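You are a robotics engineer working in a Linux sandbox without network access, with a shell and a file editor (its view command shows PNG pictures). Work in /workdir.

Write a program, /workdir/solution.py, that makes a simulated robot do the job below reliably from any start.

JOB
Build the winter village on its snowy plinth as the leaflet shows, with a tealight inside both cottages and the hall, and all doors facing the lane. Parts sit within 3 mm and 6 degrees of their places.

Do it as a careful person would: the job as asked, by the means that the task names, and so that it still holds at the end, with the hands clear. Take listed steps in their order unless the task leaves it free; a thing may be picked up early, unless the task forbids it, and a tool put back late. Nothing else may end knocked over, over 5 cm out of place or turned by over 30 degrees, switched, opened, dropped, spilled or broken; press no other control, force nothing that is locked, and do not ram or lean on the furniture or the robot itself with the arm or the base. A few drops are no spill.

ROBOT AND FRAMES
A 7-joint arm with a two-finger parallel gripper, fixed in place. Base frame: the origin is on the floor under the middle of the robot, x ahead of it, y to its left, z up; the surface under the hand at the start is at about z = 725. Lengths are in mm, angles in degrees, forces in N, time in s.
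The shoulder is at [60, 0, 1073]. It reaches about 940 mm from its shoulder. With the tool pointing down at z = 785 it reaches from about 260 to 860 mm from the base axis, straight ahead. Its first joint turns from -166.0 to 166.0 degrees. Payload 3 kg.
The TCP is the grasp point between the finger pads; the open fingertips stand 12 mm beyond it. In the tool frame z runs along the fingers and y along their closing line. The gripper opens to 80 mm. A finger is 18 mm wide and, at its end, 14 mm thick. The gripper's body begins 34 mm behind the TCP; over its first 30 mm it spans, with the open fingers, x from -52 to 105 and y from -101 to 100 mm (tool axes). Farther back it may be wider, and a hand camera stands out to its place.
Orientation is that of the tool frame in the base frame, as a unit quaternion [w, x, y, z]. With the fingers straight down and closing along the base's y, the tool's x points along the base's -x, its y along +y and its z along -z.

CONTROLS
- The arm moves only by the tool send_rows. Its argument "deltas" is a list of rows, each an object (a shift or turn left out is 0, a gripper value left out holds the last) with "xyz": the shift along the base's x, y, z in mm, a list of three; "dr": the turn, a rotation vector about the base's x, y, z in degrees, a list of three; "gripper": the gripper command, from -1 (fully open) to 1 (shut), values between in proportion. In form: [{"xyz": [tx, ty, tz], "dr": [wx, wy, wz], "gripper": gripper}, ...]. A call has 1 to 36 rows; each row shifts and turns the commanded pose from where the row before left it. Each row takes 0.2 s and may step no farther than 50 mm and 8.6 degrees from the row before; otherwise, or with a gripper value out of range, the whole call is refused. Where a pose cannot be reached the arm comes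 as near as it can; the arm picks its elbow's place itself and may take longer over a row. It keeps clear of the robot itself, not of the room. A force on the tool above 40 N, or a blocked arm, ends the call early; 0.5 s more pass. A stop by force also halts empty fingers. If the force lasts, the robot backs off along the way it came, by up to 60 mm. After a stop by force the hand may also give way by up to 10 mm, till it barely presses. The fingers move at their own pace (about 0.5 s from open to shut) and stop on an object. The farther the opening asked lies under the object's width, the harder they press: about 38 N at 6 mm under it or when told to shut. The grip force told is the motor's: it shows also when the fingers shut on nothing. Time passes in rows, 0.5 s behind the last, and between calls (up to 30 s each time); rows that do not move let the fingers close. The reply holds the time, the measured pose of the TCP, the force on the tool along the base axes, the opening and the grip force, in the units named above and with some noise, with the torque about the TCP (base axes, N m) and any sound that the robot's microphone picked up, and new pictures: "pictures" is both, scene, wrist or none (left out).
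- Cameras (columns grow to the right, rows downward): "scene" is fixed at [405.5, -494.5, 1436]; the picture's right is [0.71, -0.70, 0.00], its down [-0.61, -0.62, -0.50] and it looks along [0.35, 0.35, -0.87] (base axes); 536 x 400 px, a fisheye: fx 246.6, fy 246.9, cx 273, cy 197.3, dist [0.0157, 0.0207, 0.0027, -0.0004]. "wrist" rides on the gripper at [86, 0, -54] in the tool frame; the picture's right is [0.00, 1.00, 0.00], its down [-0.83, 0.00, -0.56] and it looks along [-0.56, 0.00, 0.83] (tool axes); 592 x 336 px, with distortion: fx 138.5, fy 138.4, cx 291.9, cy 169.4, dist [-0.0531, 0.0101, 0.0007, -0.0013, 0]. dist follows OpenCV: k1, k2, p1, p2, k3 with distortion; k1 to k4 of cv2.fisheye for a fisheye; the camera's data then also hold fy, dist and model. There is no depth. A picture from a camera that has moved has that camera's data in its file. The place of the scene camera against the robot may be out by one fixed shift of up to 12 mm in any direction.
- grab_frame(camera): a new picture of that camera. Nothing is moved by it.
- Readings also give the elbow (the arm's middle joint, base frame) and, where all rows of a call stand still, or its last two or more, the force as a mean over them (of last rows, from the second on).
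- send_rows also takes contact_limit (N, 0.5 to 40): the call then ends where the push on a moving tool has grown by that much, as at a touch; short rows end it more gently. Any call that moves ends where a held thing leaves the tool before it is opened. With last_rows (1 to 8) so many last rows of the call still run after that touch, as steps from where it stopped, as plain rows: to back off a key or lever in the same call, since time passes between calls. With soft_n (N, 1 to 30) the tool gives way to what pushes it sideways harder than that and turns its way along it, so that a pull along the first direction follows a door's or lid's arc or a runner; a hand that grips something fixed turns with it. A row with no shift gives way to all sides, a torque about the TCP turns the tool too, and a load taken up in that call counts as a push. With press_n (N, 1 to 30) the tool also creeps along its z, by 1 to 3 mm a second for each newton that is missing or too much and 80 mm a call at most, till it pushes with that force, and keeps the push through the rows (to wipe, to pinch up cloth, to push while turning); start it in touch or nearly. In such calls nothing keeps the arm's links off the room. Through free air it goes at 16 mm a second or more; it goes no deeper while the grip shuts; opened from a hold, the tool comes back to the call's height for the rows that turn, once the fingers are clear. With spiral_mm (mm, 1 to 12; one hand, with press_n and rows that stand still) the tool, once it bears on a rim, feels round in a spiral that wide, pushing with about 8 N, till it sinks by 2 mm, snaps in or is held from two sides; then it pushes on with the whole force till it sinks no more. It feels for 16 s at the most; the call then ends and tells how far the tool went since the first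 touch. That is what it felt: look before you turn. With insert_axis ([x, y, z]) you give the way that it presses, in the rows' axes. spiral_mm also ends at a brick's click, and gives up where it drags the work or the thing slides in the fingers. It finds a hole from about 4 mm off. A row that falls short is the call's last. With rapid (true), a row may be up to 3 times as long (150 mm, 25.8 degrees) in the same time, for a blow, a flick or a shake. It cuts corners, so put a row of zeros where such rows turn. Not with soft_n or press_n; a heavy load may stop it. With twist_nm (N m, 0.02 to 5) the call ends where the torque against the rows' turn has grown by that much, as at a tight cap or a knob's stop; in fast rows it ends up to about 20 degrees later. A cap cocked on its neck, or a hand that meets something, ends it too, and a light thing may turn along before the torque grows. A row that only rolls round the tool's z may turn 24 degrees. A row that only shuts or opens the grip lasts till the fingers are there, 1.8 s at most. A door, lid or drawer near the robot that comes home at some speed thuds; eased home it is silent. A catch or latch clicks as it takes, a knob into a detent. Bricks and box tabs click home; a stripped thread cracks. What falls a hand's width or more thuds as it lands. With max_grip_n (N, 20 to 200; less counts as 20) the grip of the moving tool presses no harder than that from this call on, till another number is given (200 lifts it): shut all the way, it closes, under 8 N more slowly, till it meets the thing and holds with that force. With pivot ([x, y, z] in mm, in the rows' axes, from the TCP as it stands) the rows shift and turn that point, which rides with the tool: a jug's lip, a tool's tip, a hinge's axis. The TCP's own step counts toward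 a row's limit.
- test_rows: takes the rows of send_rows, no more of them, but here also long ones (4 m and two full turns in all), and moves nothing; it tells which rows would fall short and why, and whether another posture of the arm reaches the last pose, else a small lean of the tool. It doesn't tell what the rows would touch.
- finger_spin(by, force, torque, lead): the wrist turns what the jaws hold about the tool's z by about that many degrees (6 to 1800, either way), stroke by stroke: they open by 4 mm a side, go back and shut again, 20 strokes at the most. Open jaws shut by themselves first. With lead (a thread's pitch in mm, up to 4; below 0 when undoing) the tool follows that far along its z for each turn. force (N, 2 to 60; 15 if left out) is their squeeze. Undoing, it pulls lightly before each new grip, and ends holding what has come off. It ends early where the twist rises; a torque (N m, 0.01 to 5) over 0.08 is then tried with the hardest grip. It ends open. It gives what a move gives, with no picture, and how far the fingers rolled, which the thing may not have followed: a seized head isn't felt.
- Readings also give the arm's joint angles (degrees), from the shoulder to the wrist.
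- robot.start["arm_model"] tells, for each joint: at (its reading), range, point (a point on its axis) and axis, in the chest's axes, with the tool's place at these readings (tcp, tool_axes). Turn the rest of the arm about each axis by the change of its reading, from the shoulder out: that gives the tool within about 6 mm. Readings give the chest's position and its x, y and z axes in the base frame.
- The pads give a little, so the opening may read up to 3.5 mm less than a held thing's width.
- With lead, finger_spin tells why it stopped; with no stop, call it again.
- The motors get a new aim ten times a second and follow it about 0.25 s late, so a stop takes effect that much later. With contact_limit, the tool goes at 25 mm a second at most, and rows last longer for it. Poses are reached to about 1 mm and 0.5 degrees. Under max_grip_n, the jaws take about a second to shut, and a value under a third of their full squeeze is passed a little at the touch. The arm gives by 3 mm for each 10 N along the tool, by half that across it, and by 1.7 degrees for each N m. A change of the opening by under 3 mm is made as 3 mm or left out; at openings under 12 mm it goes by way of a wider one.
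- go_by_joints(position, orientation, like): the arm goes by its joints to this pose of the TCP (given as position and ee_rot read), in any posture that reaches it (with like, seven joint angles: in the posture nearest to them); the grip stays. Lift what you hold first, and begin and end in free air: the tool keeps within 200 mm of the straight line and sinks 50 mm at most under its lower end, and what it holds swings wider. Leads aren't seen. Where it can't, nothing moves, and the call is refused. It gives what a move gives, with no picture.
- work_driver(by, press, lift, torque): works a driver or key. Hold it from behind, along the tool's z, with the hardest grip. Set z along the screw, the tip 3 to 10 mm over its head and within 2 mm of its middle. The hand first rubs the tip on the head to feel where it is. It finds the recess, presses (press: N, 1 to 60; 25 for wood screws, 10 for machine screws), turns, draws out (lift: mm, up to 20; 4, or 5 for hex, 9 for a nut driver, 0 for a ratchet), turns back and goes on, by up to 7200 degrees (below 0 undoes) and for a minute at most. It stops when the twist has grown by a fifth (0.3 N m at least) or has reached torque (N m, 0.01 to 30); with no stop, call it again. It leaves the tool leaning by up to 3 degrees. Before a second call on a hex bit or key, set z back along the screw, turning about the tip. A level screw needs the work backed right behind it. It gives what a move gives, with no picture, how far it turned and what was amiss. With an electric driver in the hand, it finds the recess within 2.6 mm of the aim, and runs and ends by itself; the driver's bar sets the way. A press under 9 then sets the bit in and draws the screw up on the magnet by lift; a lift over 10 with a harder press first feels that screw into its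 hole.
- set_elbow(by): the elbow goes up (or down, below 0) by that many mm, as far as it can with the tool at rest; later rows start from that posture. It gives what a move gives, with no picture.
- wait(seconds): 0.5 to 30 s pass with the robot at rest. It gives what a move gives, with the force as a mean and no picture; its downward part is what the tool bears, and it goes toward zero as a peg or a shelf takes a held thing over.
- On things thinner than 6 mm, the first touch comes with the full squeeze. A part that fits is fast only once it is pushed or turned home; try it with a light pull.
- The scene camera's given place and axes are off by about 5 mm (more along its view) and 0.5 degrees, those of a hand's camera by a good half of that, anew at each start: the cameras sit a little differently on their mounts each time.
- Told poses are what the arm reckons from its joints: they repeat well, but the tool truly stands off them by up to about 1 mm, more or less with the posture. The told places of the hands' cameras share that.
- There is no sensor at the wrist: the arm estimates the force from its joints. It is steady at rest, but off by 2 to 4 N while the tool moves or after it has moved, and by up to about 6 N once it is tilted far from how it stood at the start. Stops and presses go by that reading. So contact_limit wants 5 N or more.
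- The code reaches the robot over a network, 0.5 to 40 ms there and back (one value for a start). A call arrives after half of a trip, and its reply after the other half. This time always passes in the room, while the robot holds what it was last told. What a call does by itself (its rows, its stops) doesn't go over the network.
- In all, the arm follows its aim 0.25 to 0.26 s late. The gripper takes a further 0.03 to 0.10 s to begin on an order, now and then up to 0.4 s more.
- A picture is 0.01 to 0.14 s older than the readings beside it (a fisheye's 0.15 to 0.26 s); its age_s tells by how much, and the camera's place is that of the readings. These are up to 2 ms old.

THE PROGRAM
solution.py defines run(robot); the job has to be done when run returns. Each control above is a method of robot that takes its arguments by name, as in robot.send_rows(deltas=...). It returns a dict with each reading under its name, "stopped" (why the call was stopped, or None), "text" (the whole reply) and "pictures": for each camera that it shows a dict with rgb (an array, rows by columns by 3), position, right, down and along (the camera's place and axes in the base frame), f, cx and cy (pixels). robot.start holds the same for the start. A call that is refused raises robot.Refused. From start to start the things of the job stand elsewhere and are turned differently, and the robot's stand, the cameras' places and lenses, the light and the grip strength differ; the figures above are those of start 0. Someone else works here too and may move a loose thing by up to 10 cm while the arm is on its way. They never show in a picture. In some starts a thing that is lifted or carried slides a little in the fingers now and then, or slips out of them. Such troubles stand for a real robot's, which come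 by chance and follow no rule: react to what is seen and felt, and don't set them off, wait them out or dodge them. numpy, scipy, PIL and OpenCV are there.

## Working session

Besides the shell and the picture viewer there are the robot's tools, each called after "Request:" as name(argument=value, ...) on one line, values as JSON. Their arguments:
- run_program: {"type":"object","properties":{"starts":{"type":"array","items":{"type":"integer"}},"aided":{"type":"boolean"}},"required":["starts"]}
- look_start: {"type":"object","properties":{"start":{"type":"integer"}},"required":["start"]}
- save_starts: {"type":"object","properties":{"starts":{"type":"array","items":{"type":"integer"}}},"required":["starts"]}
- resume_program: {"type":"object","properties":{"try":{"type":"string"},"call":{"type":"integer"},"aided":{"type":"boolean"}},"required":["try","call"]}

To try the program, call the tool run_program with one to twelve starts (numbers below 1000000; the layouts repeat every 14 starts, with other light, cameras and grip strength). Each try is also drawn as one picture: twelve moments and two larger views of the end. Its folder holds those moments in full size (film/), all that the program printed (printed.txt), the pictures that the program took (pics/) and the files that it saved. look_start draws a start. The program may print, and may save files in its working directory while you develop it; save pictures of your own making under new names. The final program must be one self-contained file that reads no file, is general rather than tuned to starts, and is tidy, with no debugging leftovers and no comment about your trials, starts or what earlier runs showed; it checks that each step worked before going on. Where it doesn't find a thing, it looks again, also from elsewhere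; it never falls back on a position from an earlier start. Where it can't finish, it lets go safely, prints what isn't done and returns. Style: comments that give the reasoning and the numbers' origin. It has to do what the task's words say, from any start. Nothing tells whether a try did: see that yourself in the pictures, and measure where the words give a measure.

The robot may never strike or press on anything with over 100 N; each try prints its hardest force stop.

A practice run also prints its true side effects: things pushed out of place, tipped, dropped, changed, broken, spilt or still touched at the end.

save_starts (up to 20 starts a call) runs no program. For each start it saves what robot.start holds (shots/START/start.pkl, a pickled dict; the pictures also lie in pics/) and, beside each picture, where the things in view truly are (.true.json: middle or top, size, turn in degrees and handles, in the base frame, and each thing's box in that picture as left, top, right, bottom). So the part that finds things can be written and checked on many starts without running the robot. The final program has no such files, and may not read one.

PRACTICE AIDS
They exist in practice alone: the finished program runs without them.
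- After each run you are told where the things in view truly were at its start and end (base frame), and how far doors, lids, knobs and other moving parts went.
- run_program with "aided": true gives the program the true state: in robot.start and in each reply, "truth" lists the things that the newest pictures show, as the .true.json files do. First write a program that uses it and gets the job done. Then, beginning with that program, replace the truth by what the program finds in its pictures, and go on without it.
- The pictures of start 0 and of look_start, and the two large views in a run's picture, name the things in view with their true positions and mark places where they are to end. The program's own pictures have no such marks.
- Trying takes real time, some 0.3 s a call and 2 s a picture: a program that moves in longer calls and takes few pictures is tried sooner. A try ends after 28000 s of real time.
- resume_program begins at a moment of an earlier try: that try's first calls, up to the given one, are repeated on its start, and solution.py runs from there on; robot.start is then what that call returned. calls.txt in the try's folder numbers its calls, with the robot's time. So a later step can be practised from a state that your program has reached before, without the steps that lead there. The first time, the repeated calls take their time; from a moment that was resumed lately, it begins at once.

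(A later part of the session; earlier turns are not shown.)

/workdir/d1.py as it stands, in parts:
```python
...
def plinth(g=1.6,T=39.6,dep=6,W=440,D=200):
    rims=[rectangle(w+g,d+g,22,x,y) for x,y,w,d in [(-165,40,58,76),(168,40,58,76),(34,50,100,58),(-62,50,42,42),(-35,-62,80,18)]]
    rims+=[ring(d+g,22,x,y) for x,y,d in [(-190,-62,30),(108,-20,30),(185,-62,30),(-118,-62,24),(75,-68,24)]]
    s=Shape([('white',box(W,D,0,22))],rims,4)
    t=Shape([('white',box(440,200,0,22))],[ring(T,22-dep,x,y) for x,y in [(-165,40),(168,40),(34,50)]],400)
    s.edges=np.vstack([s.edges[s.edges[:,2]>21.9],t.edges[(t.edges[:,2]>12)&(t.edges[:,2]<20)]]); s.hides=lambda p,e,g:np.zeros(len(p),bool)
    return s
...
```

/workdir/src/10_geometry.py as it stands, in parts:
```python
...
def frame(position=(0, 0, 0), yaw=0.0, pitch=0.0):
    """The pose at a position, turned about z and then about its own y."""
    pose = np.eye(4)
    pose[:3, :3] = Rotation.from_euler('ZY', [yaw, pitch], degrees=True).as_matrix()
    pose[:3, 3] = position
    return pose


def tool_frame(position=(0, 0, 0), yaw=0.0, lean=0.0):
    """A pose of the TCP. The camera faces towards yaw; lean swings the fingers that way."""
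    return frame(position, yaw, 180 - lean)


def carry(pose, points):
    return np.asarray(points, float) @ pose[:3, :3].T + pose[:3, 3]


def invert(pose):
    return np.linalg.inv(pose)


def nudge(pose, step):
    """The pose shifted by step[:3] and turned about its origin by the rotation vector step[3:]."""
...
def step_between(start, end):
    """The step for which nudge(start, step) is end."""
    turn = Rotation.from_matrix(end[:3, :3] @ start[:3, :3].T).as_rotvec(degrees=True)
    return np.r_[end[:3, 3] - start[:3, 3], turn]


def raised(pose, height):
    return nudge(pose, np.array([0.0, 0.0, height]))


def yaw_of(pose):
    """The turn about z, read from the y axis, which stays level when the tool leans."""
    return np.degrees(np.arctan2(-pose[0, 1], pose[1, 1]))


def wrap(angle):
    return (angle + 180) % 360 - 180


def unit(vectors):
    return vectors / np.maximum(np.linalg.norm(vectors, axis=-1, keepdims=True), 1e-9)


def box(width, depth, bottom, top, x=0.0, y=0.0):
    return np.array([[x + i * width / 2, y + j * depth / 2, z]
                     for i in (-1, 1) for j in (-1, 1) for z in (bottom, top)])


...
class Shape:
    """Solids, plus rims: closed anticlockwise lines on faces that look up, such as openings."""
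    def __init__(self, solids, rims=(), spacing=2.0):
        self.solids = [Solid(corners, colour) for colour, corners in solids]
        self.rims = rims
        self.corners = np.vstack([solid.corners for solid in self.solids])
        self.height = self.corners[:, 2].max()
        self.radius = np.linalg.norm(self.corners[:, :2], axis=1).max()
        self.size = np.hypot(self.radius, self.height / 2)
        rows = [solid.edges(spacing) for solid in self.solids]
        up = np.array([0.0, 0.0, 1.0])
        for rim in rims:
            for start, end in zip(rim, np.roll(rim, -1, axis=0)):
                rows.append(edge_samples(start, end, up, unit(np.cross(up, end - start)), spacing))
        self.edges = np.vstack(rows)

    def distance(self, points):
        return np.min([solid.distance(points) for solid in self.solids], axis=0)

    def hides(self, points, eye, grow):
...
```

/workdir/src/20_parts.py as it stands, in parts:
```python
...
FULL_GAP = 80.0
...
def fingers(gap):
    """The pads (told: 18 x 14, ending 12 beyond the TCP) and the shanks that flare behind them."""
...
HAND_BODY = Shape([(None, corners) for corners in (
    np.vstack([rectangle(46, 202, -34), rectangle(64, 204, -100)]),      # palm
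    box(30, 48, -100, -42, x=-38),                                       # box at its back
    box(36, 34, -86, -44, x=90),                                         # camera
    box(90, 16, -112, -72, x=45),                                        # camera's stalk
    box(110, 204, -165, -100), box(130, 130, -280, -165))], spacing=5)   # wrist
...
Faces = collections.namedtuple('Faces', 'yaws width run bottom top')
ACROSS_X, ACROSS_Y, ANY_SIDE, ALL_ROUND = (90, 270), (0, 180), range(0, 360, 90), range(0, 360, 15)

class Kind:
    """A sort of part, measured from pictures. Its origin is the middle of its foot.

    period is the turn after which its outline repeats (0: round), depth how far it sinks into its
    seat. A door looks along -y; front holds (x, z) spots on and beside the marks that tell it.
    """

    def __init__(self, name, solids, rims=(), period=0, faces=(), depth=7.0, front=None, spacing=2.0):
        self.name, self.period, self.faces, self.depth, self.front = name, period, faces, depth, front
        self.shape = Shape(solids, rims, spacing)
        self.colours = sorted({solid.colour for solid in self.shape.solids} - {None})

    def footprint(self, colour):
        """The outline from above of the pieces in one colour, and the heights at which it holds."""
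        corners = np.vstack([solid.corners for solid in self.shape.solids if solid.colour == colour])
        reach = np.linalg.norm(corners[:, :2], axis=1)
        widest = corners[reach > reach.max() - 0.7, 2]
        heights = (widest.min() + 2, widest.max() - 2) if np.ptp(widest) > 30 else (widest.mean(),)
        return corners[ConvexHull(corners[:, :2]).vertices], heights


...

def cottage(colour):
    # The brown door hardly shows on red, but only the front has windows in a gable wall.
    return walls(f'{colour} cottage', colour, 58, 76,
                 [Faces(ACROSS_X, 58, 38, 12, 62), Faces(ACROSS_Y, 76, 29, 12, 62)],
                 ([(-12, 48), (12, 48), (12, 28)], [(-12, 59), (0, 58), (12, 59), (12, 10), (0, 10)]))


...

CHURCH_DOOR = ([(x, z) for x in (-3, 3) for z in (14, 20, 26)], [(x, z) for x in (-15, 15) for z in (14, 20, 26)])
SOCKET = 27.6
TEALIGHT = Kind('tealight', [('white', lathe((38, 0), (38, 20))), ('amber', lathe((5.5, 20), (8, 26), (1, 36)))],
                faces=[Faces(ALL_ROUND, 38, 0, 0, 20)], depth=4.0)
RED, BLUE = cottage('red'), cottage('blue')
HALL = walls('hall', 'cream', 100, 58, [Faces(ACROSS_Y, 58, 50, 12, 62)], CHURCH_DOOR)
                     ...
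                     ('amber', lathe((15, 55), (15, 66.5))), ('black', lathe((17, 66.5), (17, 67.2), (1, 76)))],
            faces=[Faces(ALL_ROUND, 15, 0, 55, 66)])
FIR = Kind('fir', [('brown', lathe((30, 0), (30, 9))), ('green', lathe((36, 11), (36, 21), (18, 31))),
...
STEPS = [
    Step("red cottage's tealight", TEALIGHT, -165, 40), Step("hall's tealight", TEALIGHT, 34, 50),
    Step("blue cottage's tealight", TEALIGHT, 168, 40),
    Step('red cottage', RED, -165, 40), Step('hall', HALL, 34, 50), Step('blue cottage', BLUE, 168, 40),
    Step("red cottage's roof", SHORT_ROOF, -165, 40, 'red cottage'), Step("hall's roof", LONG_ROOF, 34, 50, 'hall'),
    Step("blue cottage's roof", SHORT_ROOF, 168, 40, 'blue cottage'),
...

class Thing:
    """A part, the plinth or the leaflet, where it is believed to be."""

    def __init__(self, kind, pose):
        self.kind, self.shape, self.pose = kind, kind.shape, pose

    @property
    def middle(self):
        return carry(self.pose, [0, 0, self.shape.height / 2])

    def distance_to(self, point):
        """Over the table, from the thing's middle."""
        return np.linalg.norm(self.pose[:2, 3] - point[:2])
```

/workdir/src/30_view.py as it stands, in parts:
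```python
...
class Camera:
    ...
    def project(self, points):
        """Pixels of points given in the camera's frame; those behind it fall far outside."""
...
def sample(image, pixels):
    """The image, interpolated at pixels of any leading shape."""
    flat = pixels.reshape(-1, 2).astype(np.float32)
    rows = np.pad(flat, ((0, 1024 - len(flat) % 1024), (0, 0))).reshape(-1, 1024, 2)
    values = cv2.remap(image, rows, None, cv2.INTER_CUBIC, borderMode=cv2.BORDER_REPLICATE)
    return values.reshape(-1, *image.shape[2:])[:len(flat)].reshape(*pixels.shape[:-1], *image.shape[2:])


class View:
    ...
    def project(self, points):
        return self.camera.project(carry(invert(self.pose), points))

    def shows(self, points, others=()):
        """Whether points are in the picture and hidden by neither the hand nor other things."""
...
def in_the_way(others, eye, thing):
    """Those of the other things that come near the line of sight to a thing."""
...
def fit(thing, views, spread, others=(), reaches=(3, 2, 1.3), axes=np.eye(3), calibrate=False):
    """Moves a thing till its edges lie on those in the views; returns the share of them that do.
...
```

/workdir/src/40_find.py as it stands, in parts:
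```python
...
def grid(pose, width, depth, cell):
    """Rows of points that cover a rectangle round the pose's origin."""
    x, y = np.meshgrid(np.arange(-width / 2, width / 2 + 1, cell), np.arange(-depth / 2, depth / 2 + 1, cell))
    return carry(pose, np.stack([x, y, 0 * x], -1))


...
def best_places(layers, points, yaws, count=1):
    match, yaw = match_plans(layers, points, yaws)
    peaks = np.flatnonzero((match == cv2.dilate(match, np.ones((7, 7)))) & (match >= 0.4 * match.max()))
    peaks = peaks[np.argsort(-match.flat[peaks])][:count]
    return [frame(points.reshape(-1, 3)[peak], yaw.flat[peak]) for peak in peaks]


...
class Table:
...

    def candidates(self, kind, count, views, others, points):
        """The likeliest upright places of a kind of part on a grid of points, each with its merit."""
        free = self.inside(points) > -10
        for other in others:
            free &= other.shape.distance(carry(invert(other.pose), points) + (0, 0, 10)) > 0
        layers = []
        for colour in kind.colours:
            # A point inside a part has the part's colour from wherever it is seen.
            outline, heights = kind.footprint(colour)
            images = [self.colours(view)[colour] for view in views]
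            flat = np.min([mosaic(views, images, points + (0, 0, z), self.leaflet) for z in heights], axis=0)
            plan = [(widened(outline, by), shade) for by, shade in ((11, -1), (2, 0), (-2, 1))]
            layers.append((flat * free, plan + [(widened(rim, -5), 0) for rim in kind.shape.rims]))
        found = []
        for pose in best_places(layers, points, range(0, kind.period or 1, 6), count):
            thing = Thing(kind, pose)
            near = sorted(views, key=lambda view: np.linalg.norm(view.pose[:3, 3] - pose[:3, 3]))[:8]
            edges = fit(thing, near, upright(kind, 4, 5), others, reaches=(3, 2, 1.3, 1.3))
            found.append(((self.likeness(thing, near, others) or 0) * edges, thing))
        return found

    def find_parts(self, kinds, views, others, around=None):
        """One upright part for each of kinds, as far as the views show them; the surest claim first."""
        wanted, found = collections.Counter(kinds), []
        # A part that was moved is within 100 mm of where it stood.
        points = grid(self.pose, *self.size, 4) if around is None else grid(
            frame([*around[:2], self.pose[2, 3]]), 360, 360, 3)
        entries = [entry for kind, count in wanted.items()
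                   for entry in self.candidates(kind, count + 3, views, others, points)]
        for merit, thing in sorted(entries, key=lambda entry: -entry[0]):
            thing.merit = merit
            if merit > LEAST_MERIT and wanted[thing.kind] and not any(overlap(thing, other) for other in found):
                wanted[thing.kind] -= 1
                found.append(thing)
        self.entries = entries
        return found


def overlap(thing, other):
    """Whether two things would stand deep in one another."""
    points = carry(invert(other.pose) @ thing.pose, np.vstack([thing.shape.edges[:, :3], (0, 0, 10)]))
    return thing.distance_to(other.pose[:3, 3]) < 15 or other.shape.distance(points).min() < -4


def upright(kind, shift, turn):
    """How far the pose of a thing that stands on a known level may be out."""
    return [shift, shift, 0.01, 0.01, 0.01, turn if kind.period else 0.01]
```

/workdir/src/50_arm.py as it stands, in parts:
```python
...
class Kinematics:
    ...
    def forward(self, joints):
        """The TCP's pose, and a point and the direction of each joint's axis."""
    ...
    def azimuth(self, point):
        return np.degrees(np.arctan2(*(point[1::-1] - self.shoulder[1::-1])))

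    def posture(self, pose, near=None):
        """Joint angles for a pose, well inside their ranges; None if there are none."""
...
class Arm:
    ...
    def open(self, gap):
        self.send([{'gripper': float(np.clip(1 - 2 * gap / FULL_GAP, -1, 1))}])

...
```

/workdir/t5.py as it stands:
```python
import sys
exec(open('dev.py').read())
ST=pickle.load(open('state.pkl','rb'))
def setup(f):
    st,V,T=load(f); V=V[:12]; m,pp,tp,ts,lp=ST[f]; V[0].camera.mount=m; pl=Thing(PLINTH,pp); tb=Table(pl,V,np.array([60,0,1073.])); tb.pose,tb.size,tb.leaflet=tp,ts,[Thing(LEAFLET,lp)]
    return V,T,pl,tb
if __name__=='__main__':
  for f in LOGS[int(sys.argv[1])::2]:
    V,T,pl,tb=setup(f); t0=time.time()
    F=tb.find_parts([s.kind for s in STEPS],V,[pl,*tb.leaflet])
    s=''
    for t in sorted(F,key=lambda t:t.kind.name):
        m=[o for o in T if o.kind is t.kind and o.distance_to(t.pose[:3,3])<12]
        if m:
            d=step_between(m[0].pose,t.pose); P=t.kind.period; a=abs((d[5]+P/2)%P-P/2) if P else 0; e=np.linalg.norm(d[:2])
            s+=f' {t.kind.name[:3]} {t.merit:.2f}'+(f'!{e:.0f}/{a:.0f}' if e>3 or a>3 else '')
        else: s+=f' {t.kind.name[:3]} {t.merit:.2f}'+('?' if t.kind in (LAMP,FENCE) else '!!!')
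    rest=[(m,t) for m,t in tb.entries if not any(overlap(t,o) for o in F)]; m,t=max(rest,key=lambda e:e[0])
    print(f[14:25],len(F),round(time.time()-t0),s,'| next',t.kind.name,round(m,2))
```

```bash
cd /workdir && python - <<'E'
p='src/10_geometry.py'; s=open(p).read()
s=s.replace('''        self.height = self.corners[:, 2].max()
        self.radius = np.linalg.norm(self.corners[:, :2], axis=1).max()
        self.size = np.hypot(self.radius, self.height / 2)
''','''        self.low, self.high = self.corners.min(axis=0), self.corners.max(axis=0)
        self.middle = (self.low + self.high) / 2
        self.size = np.linalg.norm(self.corners - self.middle, axis=1).max()
''')
s=s.replace('''        self.edges = np.vstack(rows)

    def distance(self, points):
        return np.min(''','''        self.edges = np.vstack(rows)
        self.outline = np.vstack([self.corners, self.edges[:, :3]])

    def distance(self, points):
        return np.min(''')
s+='''

class Thing:
    """A shape where it is believed to be; kind tells more of a part."""

    def __init__(self, kind, pose):
        self.kind, self.shape, self.pose = kind, getattr(kind, 'shape', kind), pose

    @property
    def middle(self):
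        return carry(self.pose, self.shape.middle)

    @property
    def corners(self):
        return carry(self.pose, self.shape.corners)

    def distance_to(self, point):
        """Over the table, from the thing's middle."""
        return np.linalg.norm(self.middle[:2] - point[:2])

    def gap_to(self, other, limit):
        """The least distance to another thing (below 0 where they overlap), or limit if it is more."""
        if np.linalg.norm(self.middle - other.middle) < self.shape.size + other.shape.size + limit:
            into = invert(other.pose) @ self.pose
            for shape, points in ((other.shape, carry(into, self.shape.outline)),
                                  (self.shape, carry(invert(into), other.shape.corners))):
                near = points[((points > shape.low - abs(limit)) & (points < shape.high + abs(limit))).all(axis=1)]
                if len(near):
                    limit = min(limit, shape.distance(near).min())
        return limit
'''
open(p,'w').write(s)

p='src/20_parts.py'; s=open(p).read()
s=s[:s.index("\n\nclass Thing:")]
s=s.replace('''    period is the turn after which its outline repeats (0: round), depth how far it sinks into its
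    seat. A door looks along -y; front holds (x, z) spots on and beside the marks that tell it.
''','''    period is the turn after which its outline repeats (0: round), depth how far it sinks into its
    seat, and front tells the wall with the door, which looks along -y.
''')
s=s.replace('''ACROSS_X, ACROSS_Y, ANY_SIDE''','''# Spots (x, z) on a front wall's marks and beside them, and the weights of log red, green and blue
# by which the marks stand out by about 1.
Front = collections.namedtuple('Front', 'marks plain weights')
ACROSS_X, ACROSS_Y, ANY_SIDE''')
s=s.replace('def cottage(colour):','def cottage(colour, weights):')
s=s.replace("""                 ([(-12, 48), (12, 48), (12, 28)], [(-12, 59), (0, 58), (12, 59), (12, 10), (0, 10)]))""",
"""                 Front([(-12, 48), (12, 48), (12, 28)], [(-12, 59), (0, 58), (12, 59), (12, 10), (0, 10)], weights))""")
s=s.replace("""CHURCH_DOOR = ([(x, z) for x in (-3, 3) for z in (14, 20, 26)], [(x, z) for x in (-15, 15) for z in (14, 20, 26)])""",
"""CHURCH_DOOR = Front(*([(x, z) for x in (-out, out) for z in (14, 20, 26)] for out in (3, 15)), (0, -0.5, 0))""")
s=s.replace("cottage('red'), cottage('blue')","cottage('red', (0, 0.7, 0)), cottage('blue', (1, 0, -1))")
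s=s.replace("faces=[Faces(ALL_ROUND, 15, 0, 55, 66)])","faces=[Faces(ALL_ROUND, 17, 0, 55, 67)])")
open(p,'w').write(s)

p='src/40_find.py'; s=open(p).read()
a=s.index("def overlap(thing, other):"); b=s.index("def upright(")
s=s[:a]+'''def overlap(thing, other):
    """Whether two things would stand deep in one another."""
    return thing.distance_to(other.middle) < 15 or thing.gap_to(other, 1) < -4


def door_signs(part, views, others):
    """For each turn that might put the door in its place, how strongly it shows there (about 1).

    A wall counts as seen where a millimetre of it covers 0.14 pixels even when foreshortened.
    """
    marks, plain, weights = part.kind.front
    signs = {}
    for turn in range(0, 360, part.kind.period):
        pose = part.pose @ frame(yaw=turn)
        spots, best = carry(pose, [(x, part.shape.low[1], z) for x, z in marks + plain]), 0.14
        for view in views:
            sight = view.pose[:3, 3] - spots.mean(axis=0)
            clarity = view.camera.focal[0] * (-pose[:3, 1] @ sight) / (sight @ sight)
            if clarity > best and view.shows(spots, in_the_way(others, view.pose[:3, 3], part)).all():
                tones = np.log(sample(view.light, view.project(spots)).clip(0) + 0.005) @ weights
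                signs[turn], best = np.median(tones[:len(marks)]) - np.median(tones[len(marks):]), clarity
    return signs


'''+s[b:]
s=s.replace('''            thing.merit = merit
''','').replace('''        self.entries = entries
''','')
s=s.replace('''    def candidates(self, kind, count, views, others, points):''','''    def merit(self, thing, views, others, shift=4):
        """Fits a standing part to the nearest views; tells how well its outline and colours agree."""
        near = sorted(views, key=lambda view: np.linalg.norm(view.pose[:3, 3] - thing.middle))[:8]
        edges = fit(thing, near, upright(thing.kind, shift, 5), others, reaches=(4, 3, 2, 1.3, 1.3))
        likeness = self.likeness(thing, near, others)
        return None if likeness is None else likeness * edges

    def candidates(self, kind, count, views, others, points):''')
a=s.index("        found = []\n        for pose in best_places"); b=s.index("    def find_parts")
s=s[:a]+'''        things = [Thing(kind, pose) for pose in best_places(layers, points, range(0, kind.period or 1, 6), count)]
        return [(self.merit(thing, views, others) or 0, thing) for thing in things]

'''+s[b:]
open(p,'w').write(s)
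E
cat > src/60_plan.py <<'E'


# ------------------------------------------------------------------------------------ planning

LEANS = (0, 12, -12, 24, -24, 35, -35, 45, -45)
PAD = grid(frame([0, 0, 1]) @ frame(yaw=90, pitch=90) @ frame(yaw=90), 16, 20, 2).reshape(-1, 3)
TIP_ROOM = 2.0          # between the fingertips and what lies under them, whose height is well known
ROOM_WORTH = 0.6        # what ample room for the hand is worth against a full grip
HEADROOM = 20.0         # over things on the way; rows cut their corners by about half of that

# A way to hold a part, with all the poses of the tool on it that the part's symmetry makes alike.
Grip = collections.namedtuple('Grip', 'merit width poses')
# The tool's pose on the part, and the turn on its seat that leaves the hand the most room.
Plan = collections.namedtuple('Plan', 'merit width grip turn')


def opening(width):
    """Wide enough for the errors of a close look, without reaching far towards the neighbours."""
    return min(width + 12, FULL_GAP)


def hand_at(tool, gap):
    return [Thing(fingers(round(gap)), tool), Thing(HAND_BODY, tool)]


def firmness(faces, tool):
    """How well pads at this pose hold the faces (up to 1); the faces' x is the tool's yaw."""
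    x, _, z = carry(tool, PAD).T
    # A turned part is touched along a line, which the pads' give widens to a few millimetres.
    touch = (np.abs(x) <= max(faces.run, 3)) & (z >= faces.bottom) & (z <= faces.top)
    if touch.sum() < 8 or (faces.run < 3 and not x.min() + 4 < 0 < x.max() - 4):
        return 0.0
    return min(1, np.sqrt(touch.sum() / 45)) - abs(x[touch].mean()) / 80


@functools.lru_cache(maxsize=None)
def grips(kind):
    """The ways to hold a kind of part so that it can be set into its seat, the best first."""
    part, found = Thing(kind, frame()), []
    repeat = 360 if kind.front else kind.period or 15
    for faces, lean in itertools.product(kind.faces, LEANS):
        shifts = (0, -0.6 * faces.run, 0.6 * faces.run) if faces.run > 15 else (0, -4, 4)
        for first, shift in itertools.product([yaw for yaw in faces.yaws if yaw < faces.yaws[0] + repeat], shifts):
            # Going down from the top, a lower grip is kept only if it holds clearly better.
            least = 0.3
            for height in np.arange(faces.top + 10, faces.bottom, -1.0):
                tool = tool_frame([shift, 0, height], 0, lean)
                pads, body = hand_at(frame(yaw=first) @ tool, faces.width + 4)
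                merit = firmness(faces, tool)
                if (merit > least and pads.corners[:, 2].min() >= kind.depth + TIP_ROOM + 7 * (kind is TEALIGHT)
                        and pads.gap_to(part, 2) > 1.5 and body.gap_to(part, 5) > 4):
                    poses = [frame(yaw=yaw) @ tool for yaw in range(first, first + 360, repeat)]
                    # A wide grip leaves the open fingers little room, a leaning one tilts the view.
                    found.append(Grip(merit - abs(lean) / 120 - 0.3 * (faces.width > 70), faces.width, poses))
                    least = merit + 0.1
    return sorted(found, key=lambda grip: -grip.merit)


class Planner:
    """Chooses grips and ways that keep the hand off everything on and behind the table."""

    def __init__(self, table, kinematics):
        self.table, self.kinematics = table, kinematics
        # The mat's far edge, where the wall stands, is found to about 10 mm.
        wall = Shape([(None, box(3000, 100, -100, 1500, y=table.size[1] / 2 + 40))], spacing=500)
        top = Shape([(None, box(3000, 3000, -100, 0))], spacing=500)
        self.bounds = [Thing(wall, table.pose), Thing(top, table.pose)]

    def room(self, tool, gap, things):
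        """How freely the hand stands: 1 with ample room, 0 or less where it might touch."""
        room = 1.0
        for piece, least, ample in zip(hand_at(tool, gap), (1.5, 4), (7, 16)):
            for thing in (*things, *self.bounds):
                distance = piece.gap_to(thing, ample)
                if least < distance < ample:
                    # Heights are known better than places, so less is needed underneath.
                    distance = max(distance, Thing(piece.shape, raised(piece.pose, ample - least)).gap_to(thing, ample))
                room = min(room, (distance - least) / (ample - least))
                if room <= 0:
                    return room
        return room

    def reaches(self, tool):
        """Whether the arm gets to a pose with its forearm clear of the leaflet."""
        joints = self.kinematics.posture(tool)
        if joints is None:
            return False
        points = self.kinematics.forward(joints)[1]
        forearm = np.linspace(points[3], points[5], 8)
        # The links are some 130 mm thick.
        return all(thing.shape.distance(carry(invert(thing.pose), forearm)).min() > 75 for thing in self.table.leaflet)

    def best_pose(self, base, grip, things, liking):
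        """Of a grip's poses on a part at base, the best that the arm reaches, and what it lacks."""
        rated = []
        for pose in grip.poses:
            room = self.room(base @ pose, opening(grip.width), things)
            if room > 0:
                rated.append((ROOM_WORTH * (1 - room) + liking(base @ pose), pose))
        for lack, pose in sorted(rated, key=lambda entry: entry[0]):
            if all(self.reaches(raised(base @ pose, height)) for height in (0, 130)):
                return lack, pose
        return None

    def plan(self, part, goal, things, failed=()):
        """The best grip that both takes a part and sets it at goal, unlike the poses that failed."""
        others, best = [thing for thing in things if thing is not part], None

        def for_picking(tool):
            steps = [step_between(tool, pose) for pose in failed]
            return self.strain(tool) + 0.3 * sum(np.linalg.norm(step * np.repeat([1, 0.5], 3)) < 5 for step in steps)

        def for_placing(tool):
            # Facing the plinth's middle, the camera sees the most of it.
            inwards = unit(self.table.plinth.middle - tool[:3, 3])
            return self.strain(tool) + 0.04 * (1 + tool[:2, 0] @ inwards[:2])

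        for grip in grips(part.kind):
            if best and grip.merit < best.merit + 0.1:
                break
            place = self.best_pose(goal, grip, others, for_placing)
            if place and not (best and grip.merit - place[0] <= best.merit):
                pick = self.best_pose(part.pose, grip, others, for_picking)
                if pick and not (best and grip.merit - place[0] - pick[0] <= best.merit):
                    best = Plan(grip.merit - place[0] - pick[0], grip.width, pick[1], place[1] @ invert(pick[1]))
        return best

    def twist(self, tool):
        """The tool's yaw against the arm's plane, counted from the middle of the last joint's range."""
        middle = (self.kinematics.low[6] + self.kinematics.high[6]) / 2
        return wrap(yaw_of(tool) - self.kinematics.azimuth(tool[:3, 3]) + middle)

    def strain(self, tool):
        return 0.05 * (self.twist(tool) / 150) ** 2

    def legs(self, start, goal, inner, outer):
        """Three legs of poses: in or out to a ring round the shoulder, along it, and on to goal."""
        ends = []
        for tool in (start, goal):
            tilt = Rotation.from_matrix((frame(yaw=-yaw_of(tool)) @ tool @ tool_frame())[:3, :3]).as_rotvec(True)
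            ends.append(np.r_[np.linalg.norm(tool[:2, 3] - self.kinematics.shoulder[:2]),
                              self.kinematics.azimuth(tool[:3, 3]), self.twist(tool), tilt])
        vias = [np.r_[np.clip(end[0], inner, outer), end[1:]] for end in ends]
        yaw = yaw_of(start) - ends[0][1] - ends[0][2]

        def pose_of(radius, azimuth, twist, *tilt):
            place = carry(frame(self.kinematics.shoulder, azimuth), [radius, 0, 0])
            return frame(place, azimuth + twist + yaw) @ nudge(frame(), np.r_[0, 0, 0, tilt]) @ tool_frame()

        legs = []
        for first, last in zip((ends[0], *vias), (*vias, ends[1])):
            # Steps of 30 mm or so, at the TCP and at the ends of the palm.
            count = int((np.abs(last - first) / (30, 3, 15, 10, 10, 10)).max()) + 1
            legs.append([pose_of(*point) for point in np.linspace(first, last, count + 1)])
        return legs

    def route(self, start, goal, pieces, things, floor):
        """The legs of the lowest level way on which the pieces (in the tool's frame) pass things.

        floor is the height that the pieces keep over everywhere. None if there is no such way.
        """
        def is_clear(tool):
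            moved = [Thing(piece.shape, tool @ piece.pose) for piece in pieces]
            # Grips beside the leaflet and the wall are tight, so only the hand's least room is asked there.
            return (min(piece.corners[:, 2].min() for piece in moved) >= floor
                    and all(piece.gap_to(thing, HEADROOM) >= HEADROOM for piece in moved for thing in things)
                    and all(piece.gap_to(thing, 3) >= 3 for piece in moved for thing in self.table.leaflet + self.bounds))

        def at_level(tool, level):
            return raised(tool, level - tool[2, 3])

        turn = abs(self.kinematics.azimuth(start[:3, 3]) - self.kinematics.azimuth(goal[:3, 3]))
        best = None
        for inner, outer in [(0, 1000)] * (turn < 10) + [(420, 540), (330, 420), (560, 660)]:
            legs, level = self.legs(start, goal, inner, outer), max(start[2, 3], goal[2, 3])
            poses = sum(legs, [])
            for pose in poses:
                while level < (best[0] - 40 if best else 1150) and not is_clear(at_level(pose, level)):
                    level += 10
            if level < (best[0] - 40 if best else 1150) and all(self.reaches(at_level(pose, level)) for pose in poses[::2]):
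                best = level, [[at_level(pose, level) for pose in leg] for leg in legs]
        return best and best[1]
E
cat > t10.py <<'E'
exec(open('t5.py').read().split("if __name__")[0])
print(PAD.min(0),PAD.max(0),len(PAD))
for k in dict.fromkeys(s.kind for s in STEPS):
    t0=time.time(); G=grips(k)
    print(k.name,len(G),round(time.time()-t0,1))
    for g in G[:5]:
        p=g.poses[0]; y=yaw_of(p); q=frame(yaw=-y)@p
        print('   ',round(g.merit,2),g.width,len(g.poses),'yaw',round(y),q[:3,3],'lean',round(np.degrees(np.arcsin(q[0,2]))))
E
python t10.py
```

```text
[-8. -0. -9.] [ 8.  0. 11.] 99
tealight 11 0.1
    0.45 38 24 yaw 0 [ 0.  0. 27.] lean 0
    0.45 38 24 yaw 0 [ 4.  0. 27.] lean 0
    0.42 38 24 yaw 0 [-4.  0. 27.] lean 0
    0.32 38 24 yaw 0 [ 4.  0. 28.] lean 12
    0.32 38 24 yaw 0 [-4.  0. 28.] lean -12
red cottage 460 0.7
    1.0 58 1 yaw 90 [ 0.  0. 65.] lean 0
    1.0 58 1 yaw -90 [ 0.  0. 65.] lean 0
    0.89 58 1 yaw 90 [ 0.  0. 67.] lean 0
    0.89 58 1 yaw -90 [ 0.  0. 67.] lean 0
    0.83 58 1 yaw 90 [ 0.  0. 65.] lean 12
hall 188 0.4
    1.0 58 1 yaw 0 [ 0.  0. 65.] lean 0
    1.0 58 1 yaw 180 [ 0.  0. 65.] lean 0
    0.89 58 1 yaw 0 [ 0.  0. 67.] lean 0
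    0.89 58 1 yaw 180 [ 0.  0. 67.] lean 0
    0.83 58 1 yaw 0 [ 0.  0. 65.] lean 12
blue cottage 460 0.7
    1.0 58 1 yaw 90 [ 0.  0. 65.] lean 0
    1.0 58 1 yaw -90 [ 0.  0. 65.] lean 0
    0.89 58 1 yaw 90 [ 0.  0. 67.] lean 0
    0.89 58 1 yaw -90 [ 0.  0. 67.] lean 0
    0.83 58 1 yaw 90 [ 0.  0. 65.] lean 12
short roof 252 0.3
    0.98 16 2 yaw 0 [ 4.  0. 58.] lean 0
    0.98 16 2 yaw 90 [ 4.  0. 58.] lean 0
    0.96 16 2 yaw 0 [ 0.  0. 62.] lean 0
    0.96 16 2 yaw 90 [ 0.  0. 62.] lean 0
    0.94 16 2 yaw 0 [-4.  0. 60.] lean 0
long roof 252 0.3
    0.98 16 2 yaw 0 [ 4.  0. 60.] lean 0
    0.98 16 2 yaw 90 [ 4.  0. 60.] lean 0
    0.96 16 2 yaw 0 [ 0.  0. 64.] lean 0
    0.96 16 2 yaw 90 [ 0.  0. 64.] lean 0
    0.94 16 2 yaw 0 [-4.  0. 62.] lean 0
tower 500 0.7
    1.0 42 1 yaw 0 [ 0.  0. 91.] lean 0
    1.0 42 1 yaw 90 [ 0.  0. 91.] lean 0
    1.0 42 1 yaw 180 [ 0.  0. 91.] lean 0
    1.0 42 1 yaw -90 [ 0.  0. 91.] lean 0
    0.89 42 1 yaw 0 [ 0.  0. 93.] lean 0
belfry 125 0.1
    1.0 38 4 yaw 0 [ 0.  0. 42.] lean 0
    0.89 38 4 yaw 0 [ 0.  0. 44.] lean 0
    0.87 38 4 yaw 0 [-11.4   0.   40. ] lean 0
    0.87 38 4 yaw 0 [11.4  0.  40. ] lean 0
    0.83 38 4 yaw 0 [ 0.  0. 42.] lean 12
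spire 16 0.1
    0.28 41 4 yaw 0 [ 0.  0. 24.] lean -45
    0.28 41 4 yaw 0 [ 0.  0. 24.] lean 45
    0.19 41 4 yaw 0 [-12.   0.  25.] lean 35
    0.19 41 4 yaw 0 [12.  0. 25.] lean -35
    0.18 41 4 yaw 0 [-12.   0.  24.] lean 45
fence 106 0.1
    0.52 75 2 yaw 90 [ 0.  0. 26.] lean 0
    0.52 75 2 yaw 90 [-4.  0. 26.] lean 0
    0.52 75 2 yaw 90 [ 4.  0. 26.] lean 0
    0.48 75 2 yaw 90 [ 0.  0. 23.] lean 12
    0.48 75 2 yaw 90 [ 0.  0. 23.] lean -12
lamp 63 0.1
    0.68 17 24 yaw 0 [ 0.  0. 66.] lean 0
    0.68 17 24 yaw 0 [-4.  0. 66.] lean 0
    0.68 17 24 yaw 0 [ 4.  0. 66.] lean 0
    0.58 17 24 yaw 0 [ 0.  0. 70.] lean 0
    0.58 17 24 yaw 0 [-4.  0. 70.] lean 0
fir 38 0.1
    0.58 20 24 yaw 0 [ 0.  0. 61.] lean 0
    0.58 20 24 yaw 0 [-4.  0. 61.] lean 0
    0.58 20 24 yaw 0 [ 4.  0. 61.] lean 0
    0.45 20 24 yaw 0 [ 0.  0. 65.] lean 0
    0.45 20 24 yaw 0 [-4.  0. 65.] lean 0
```

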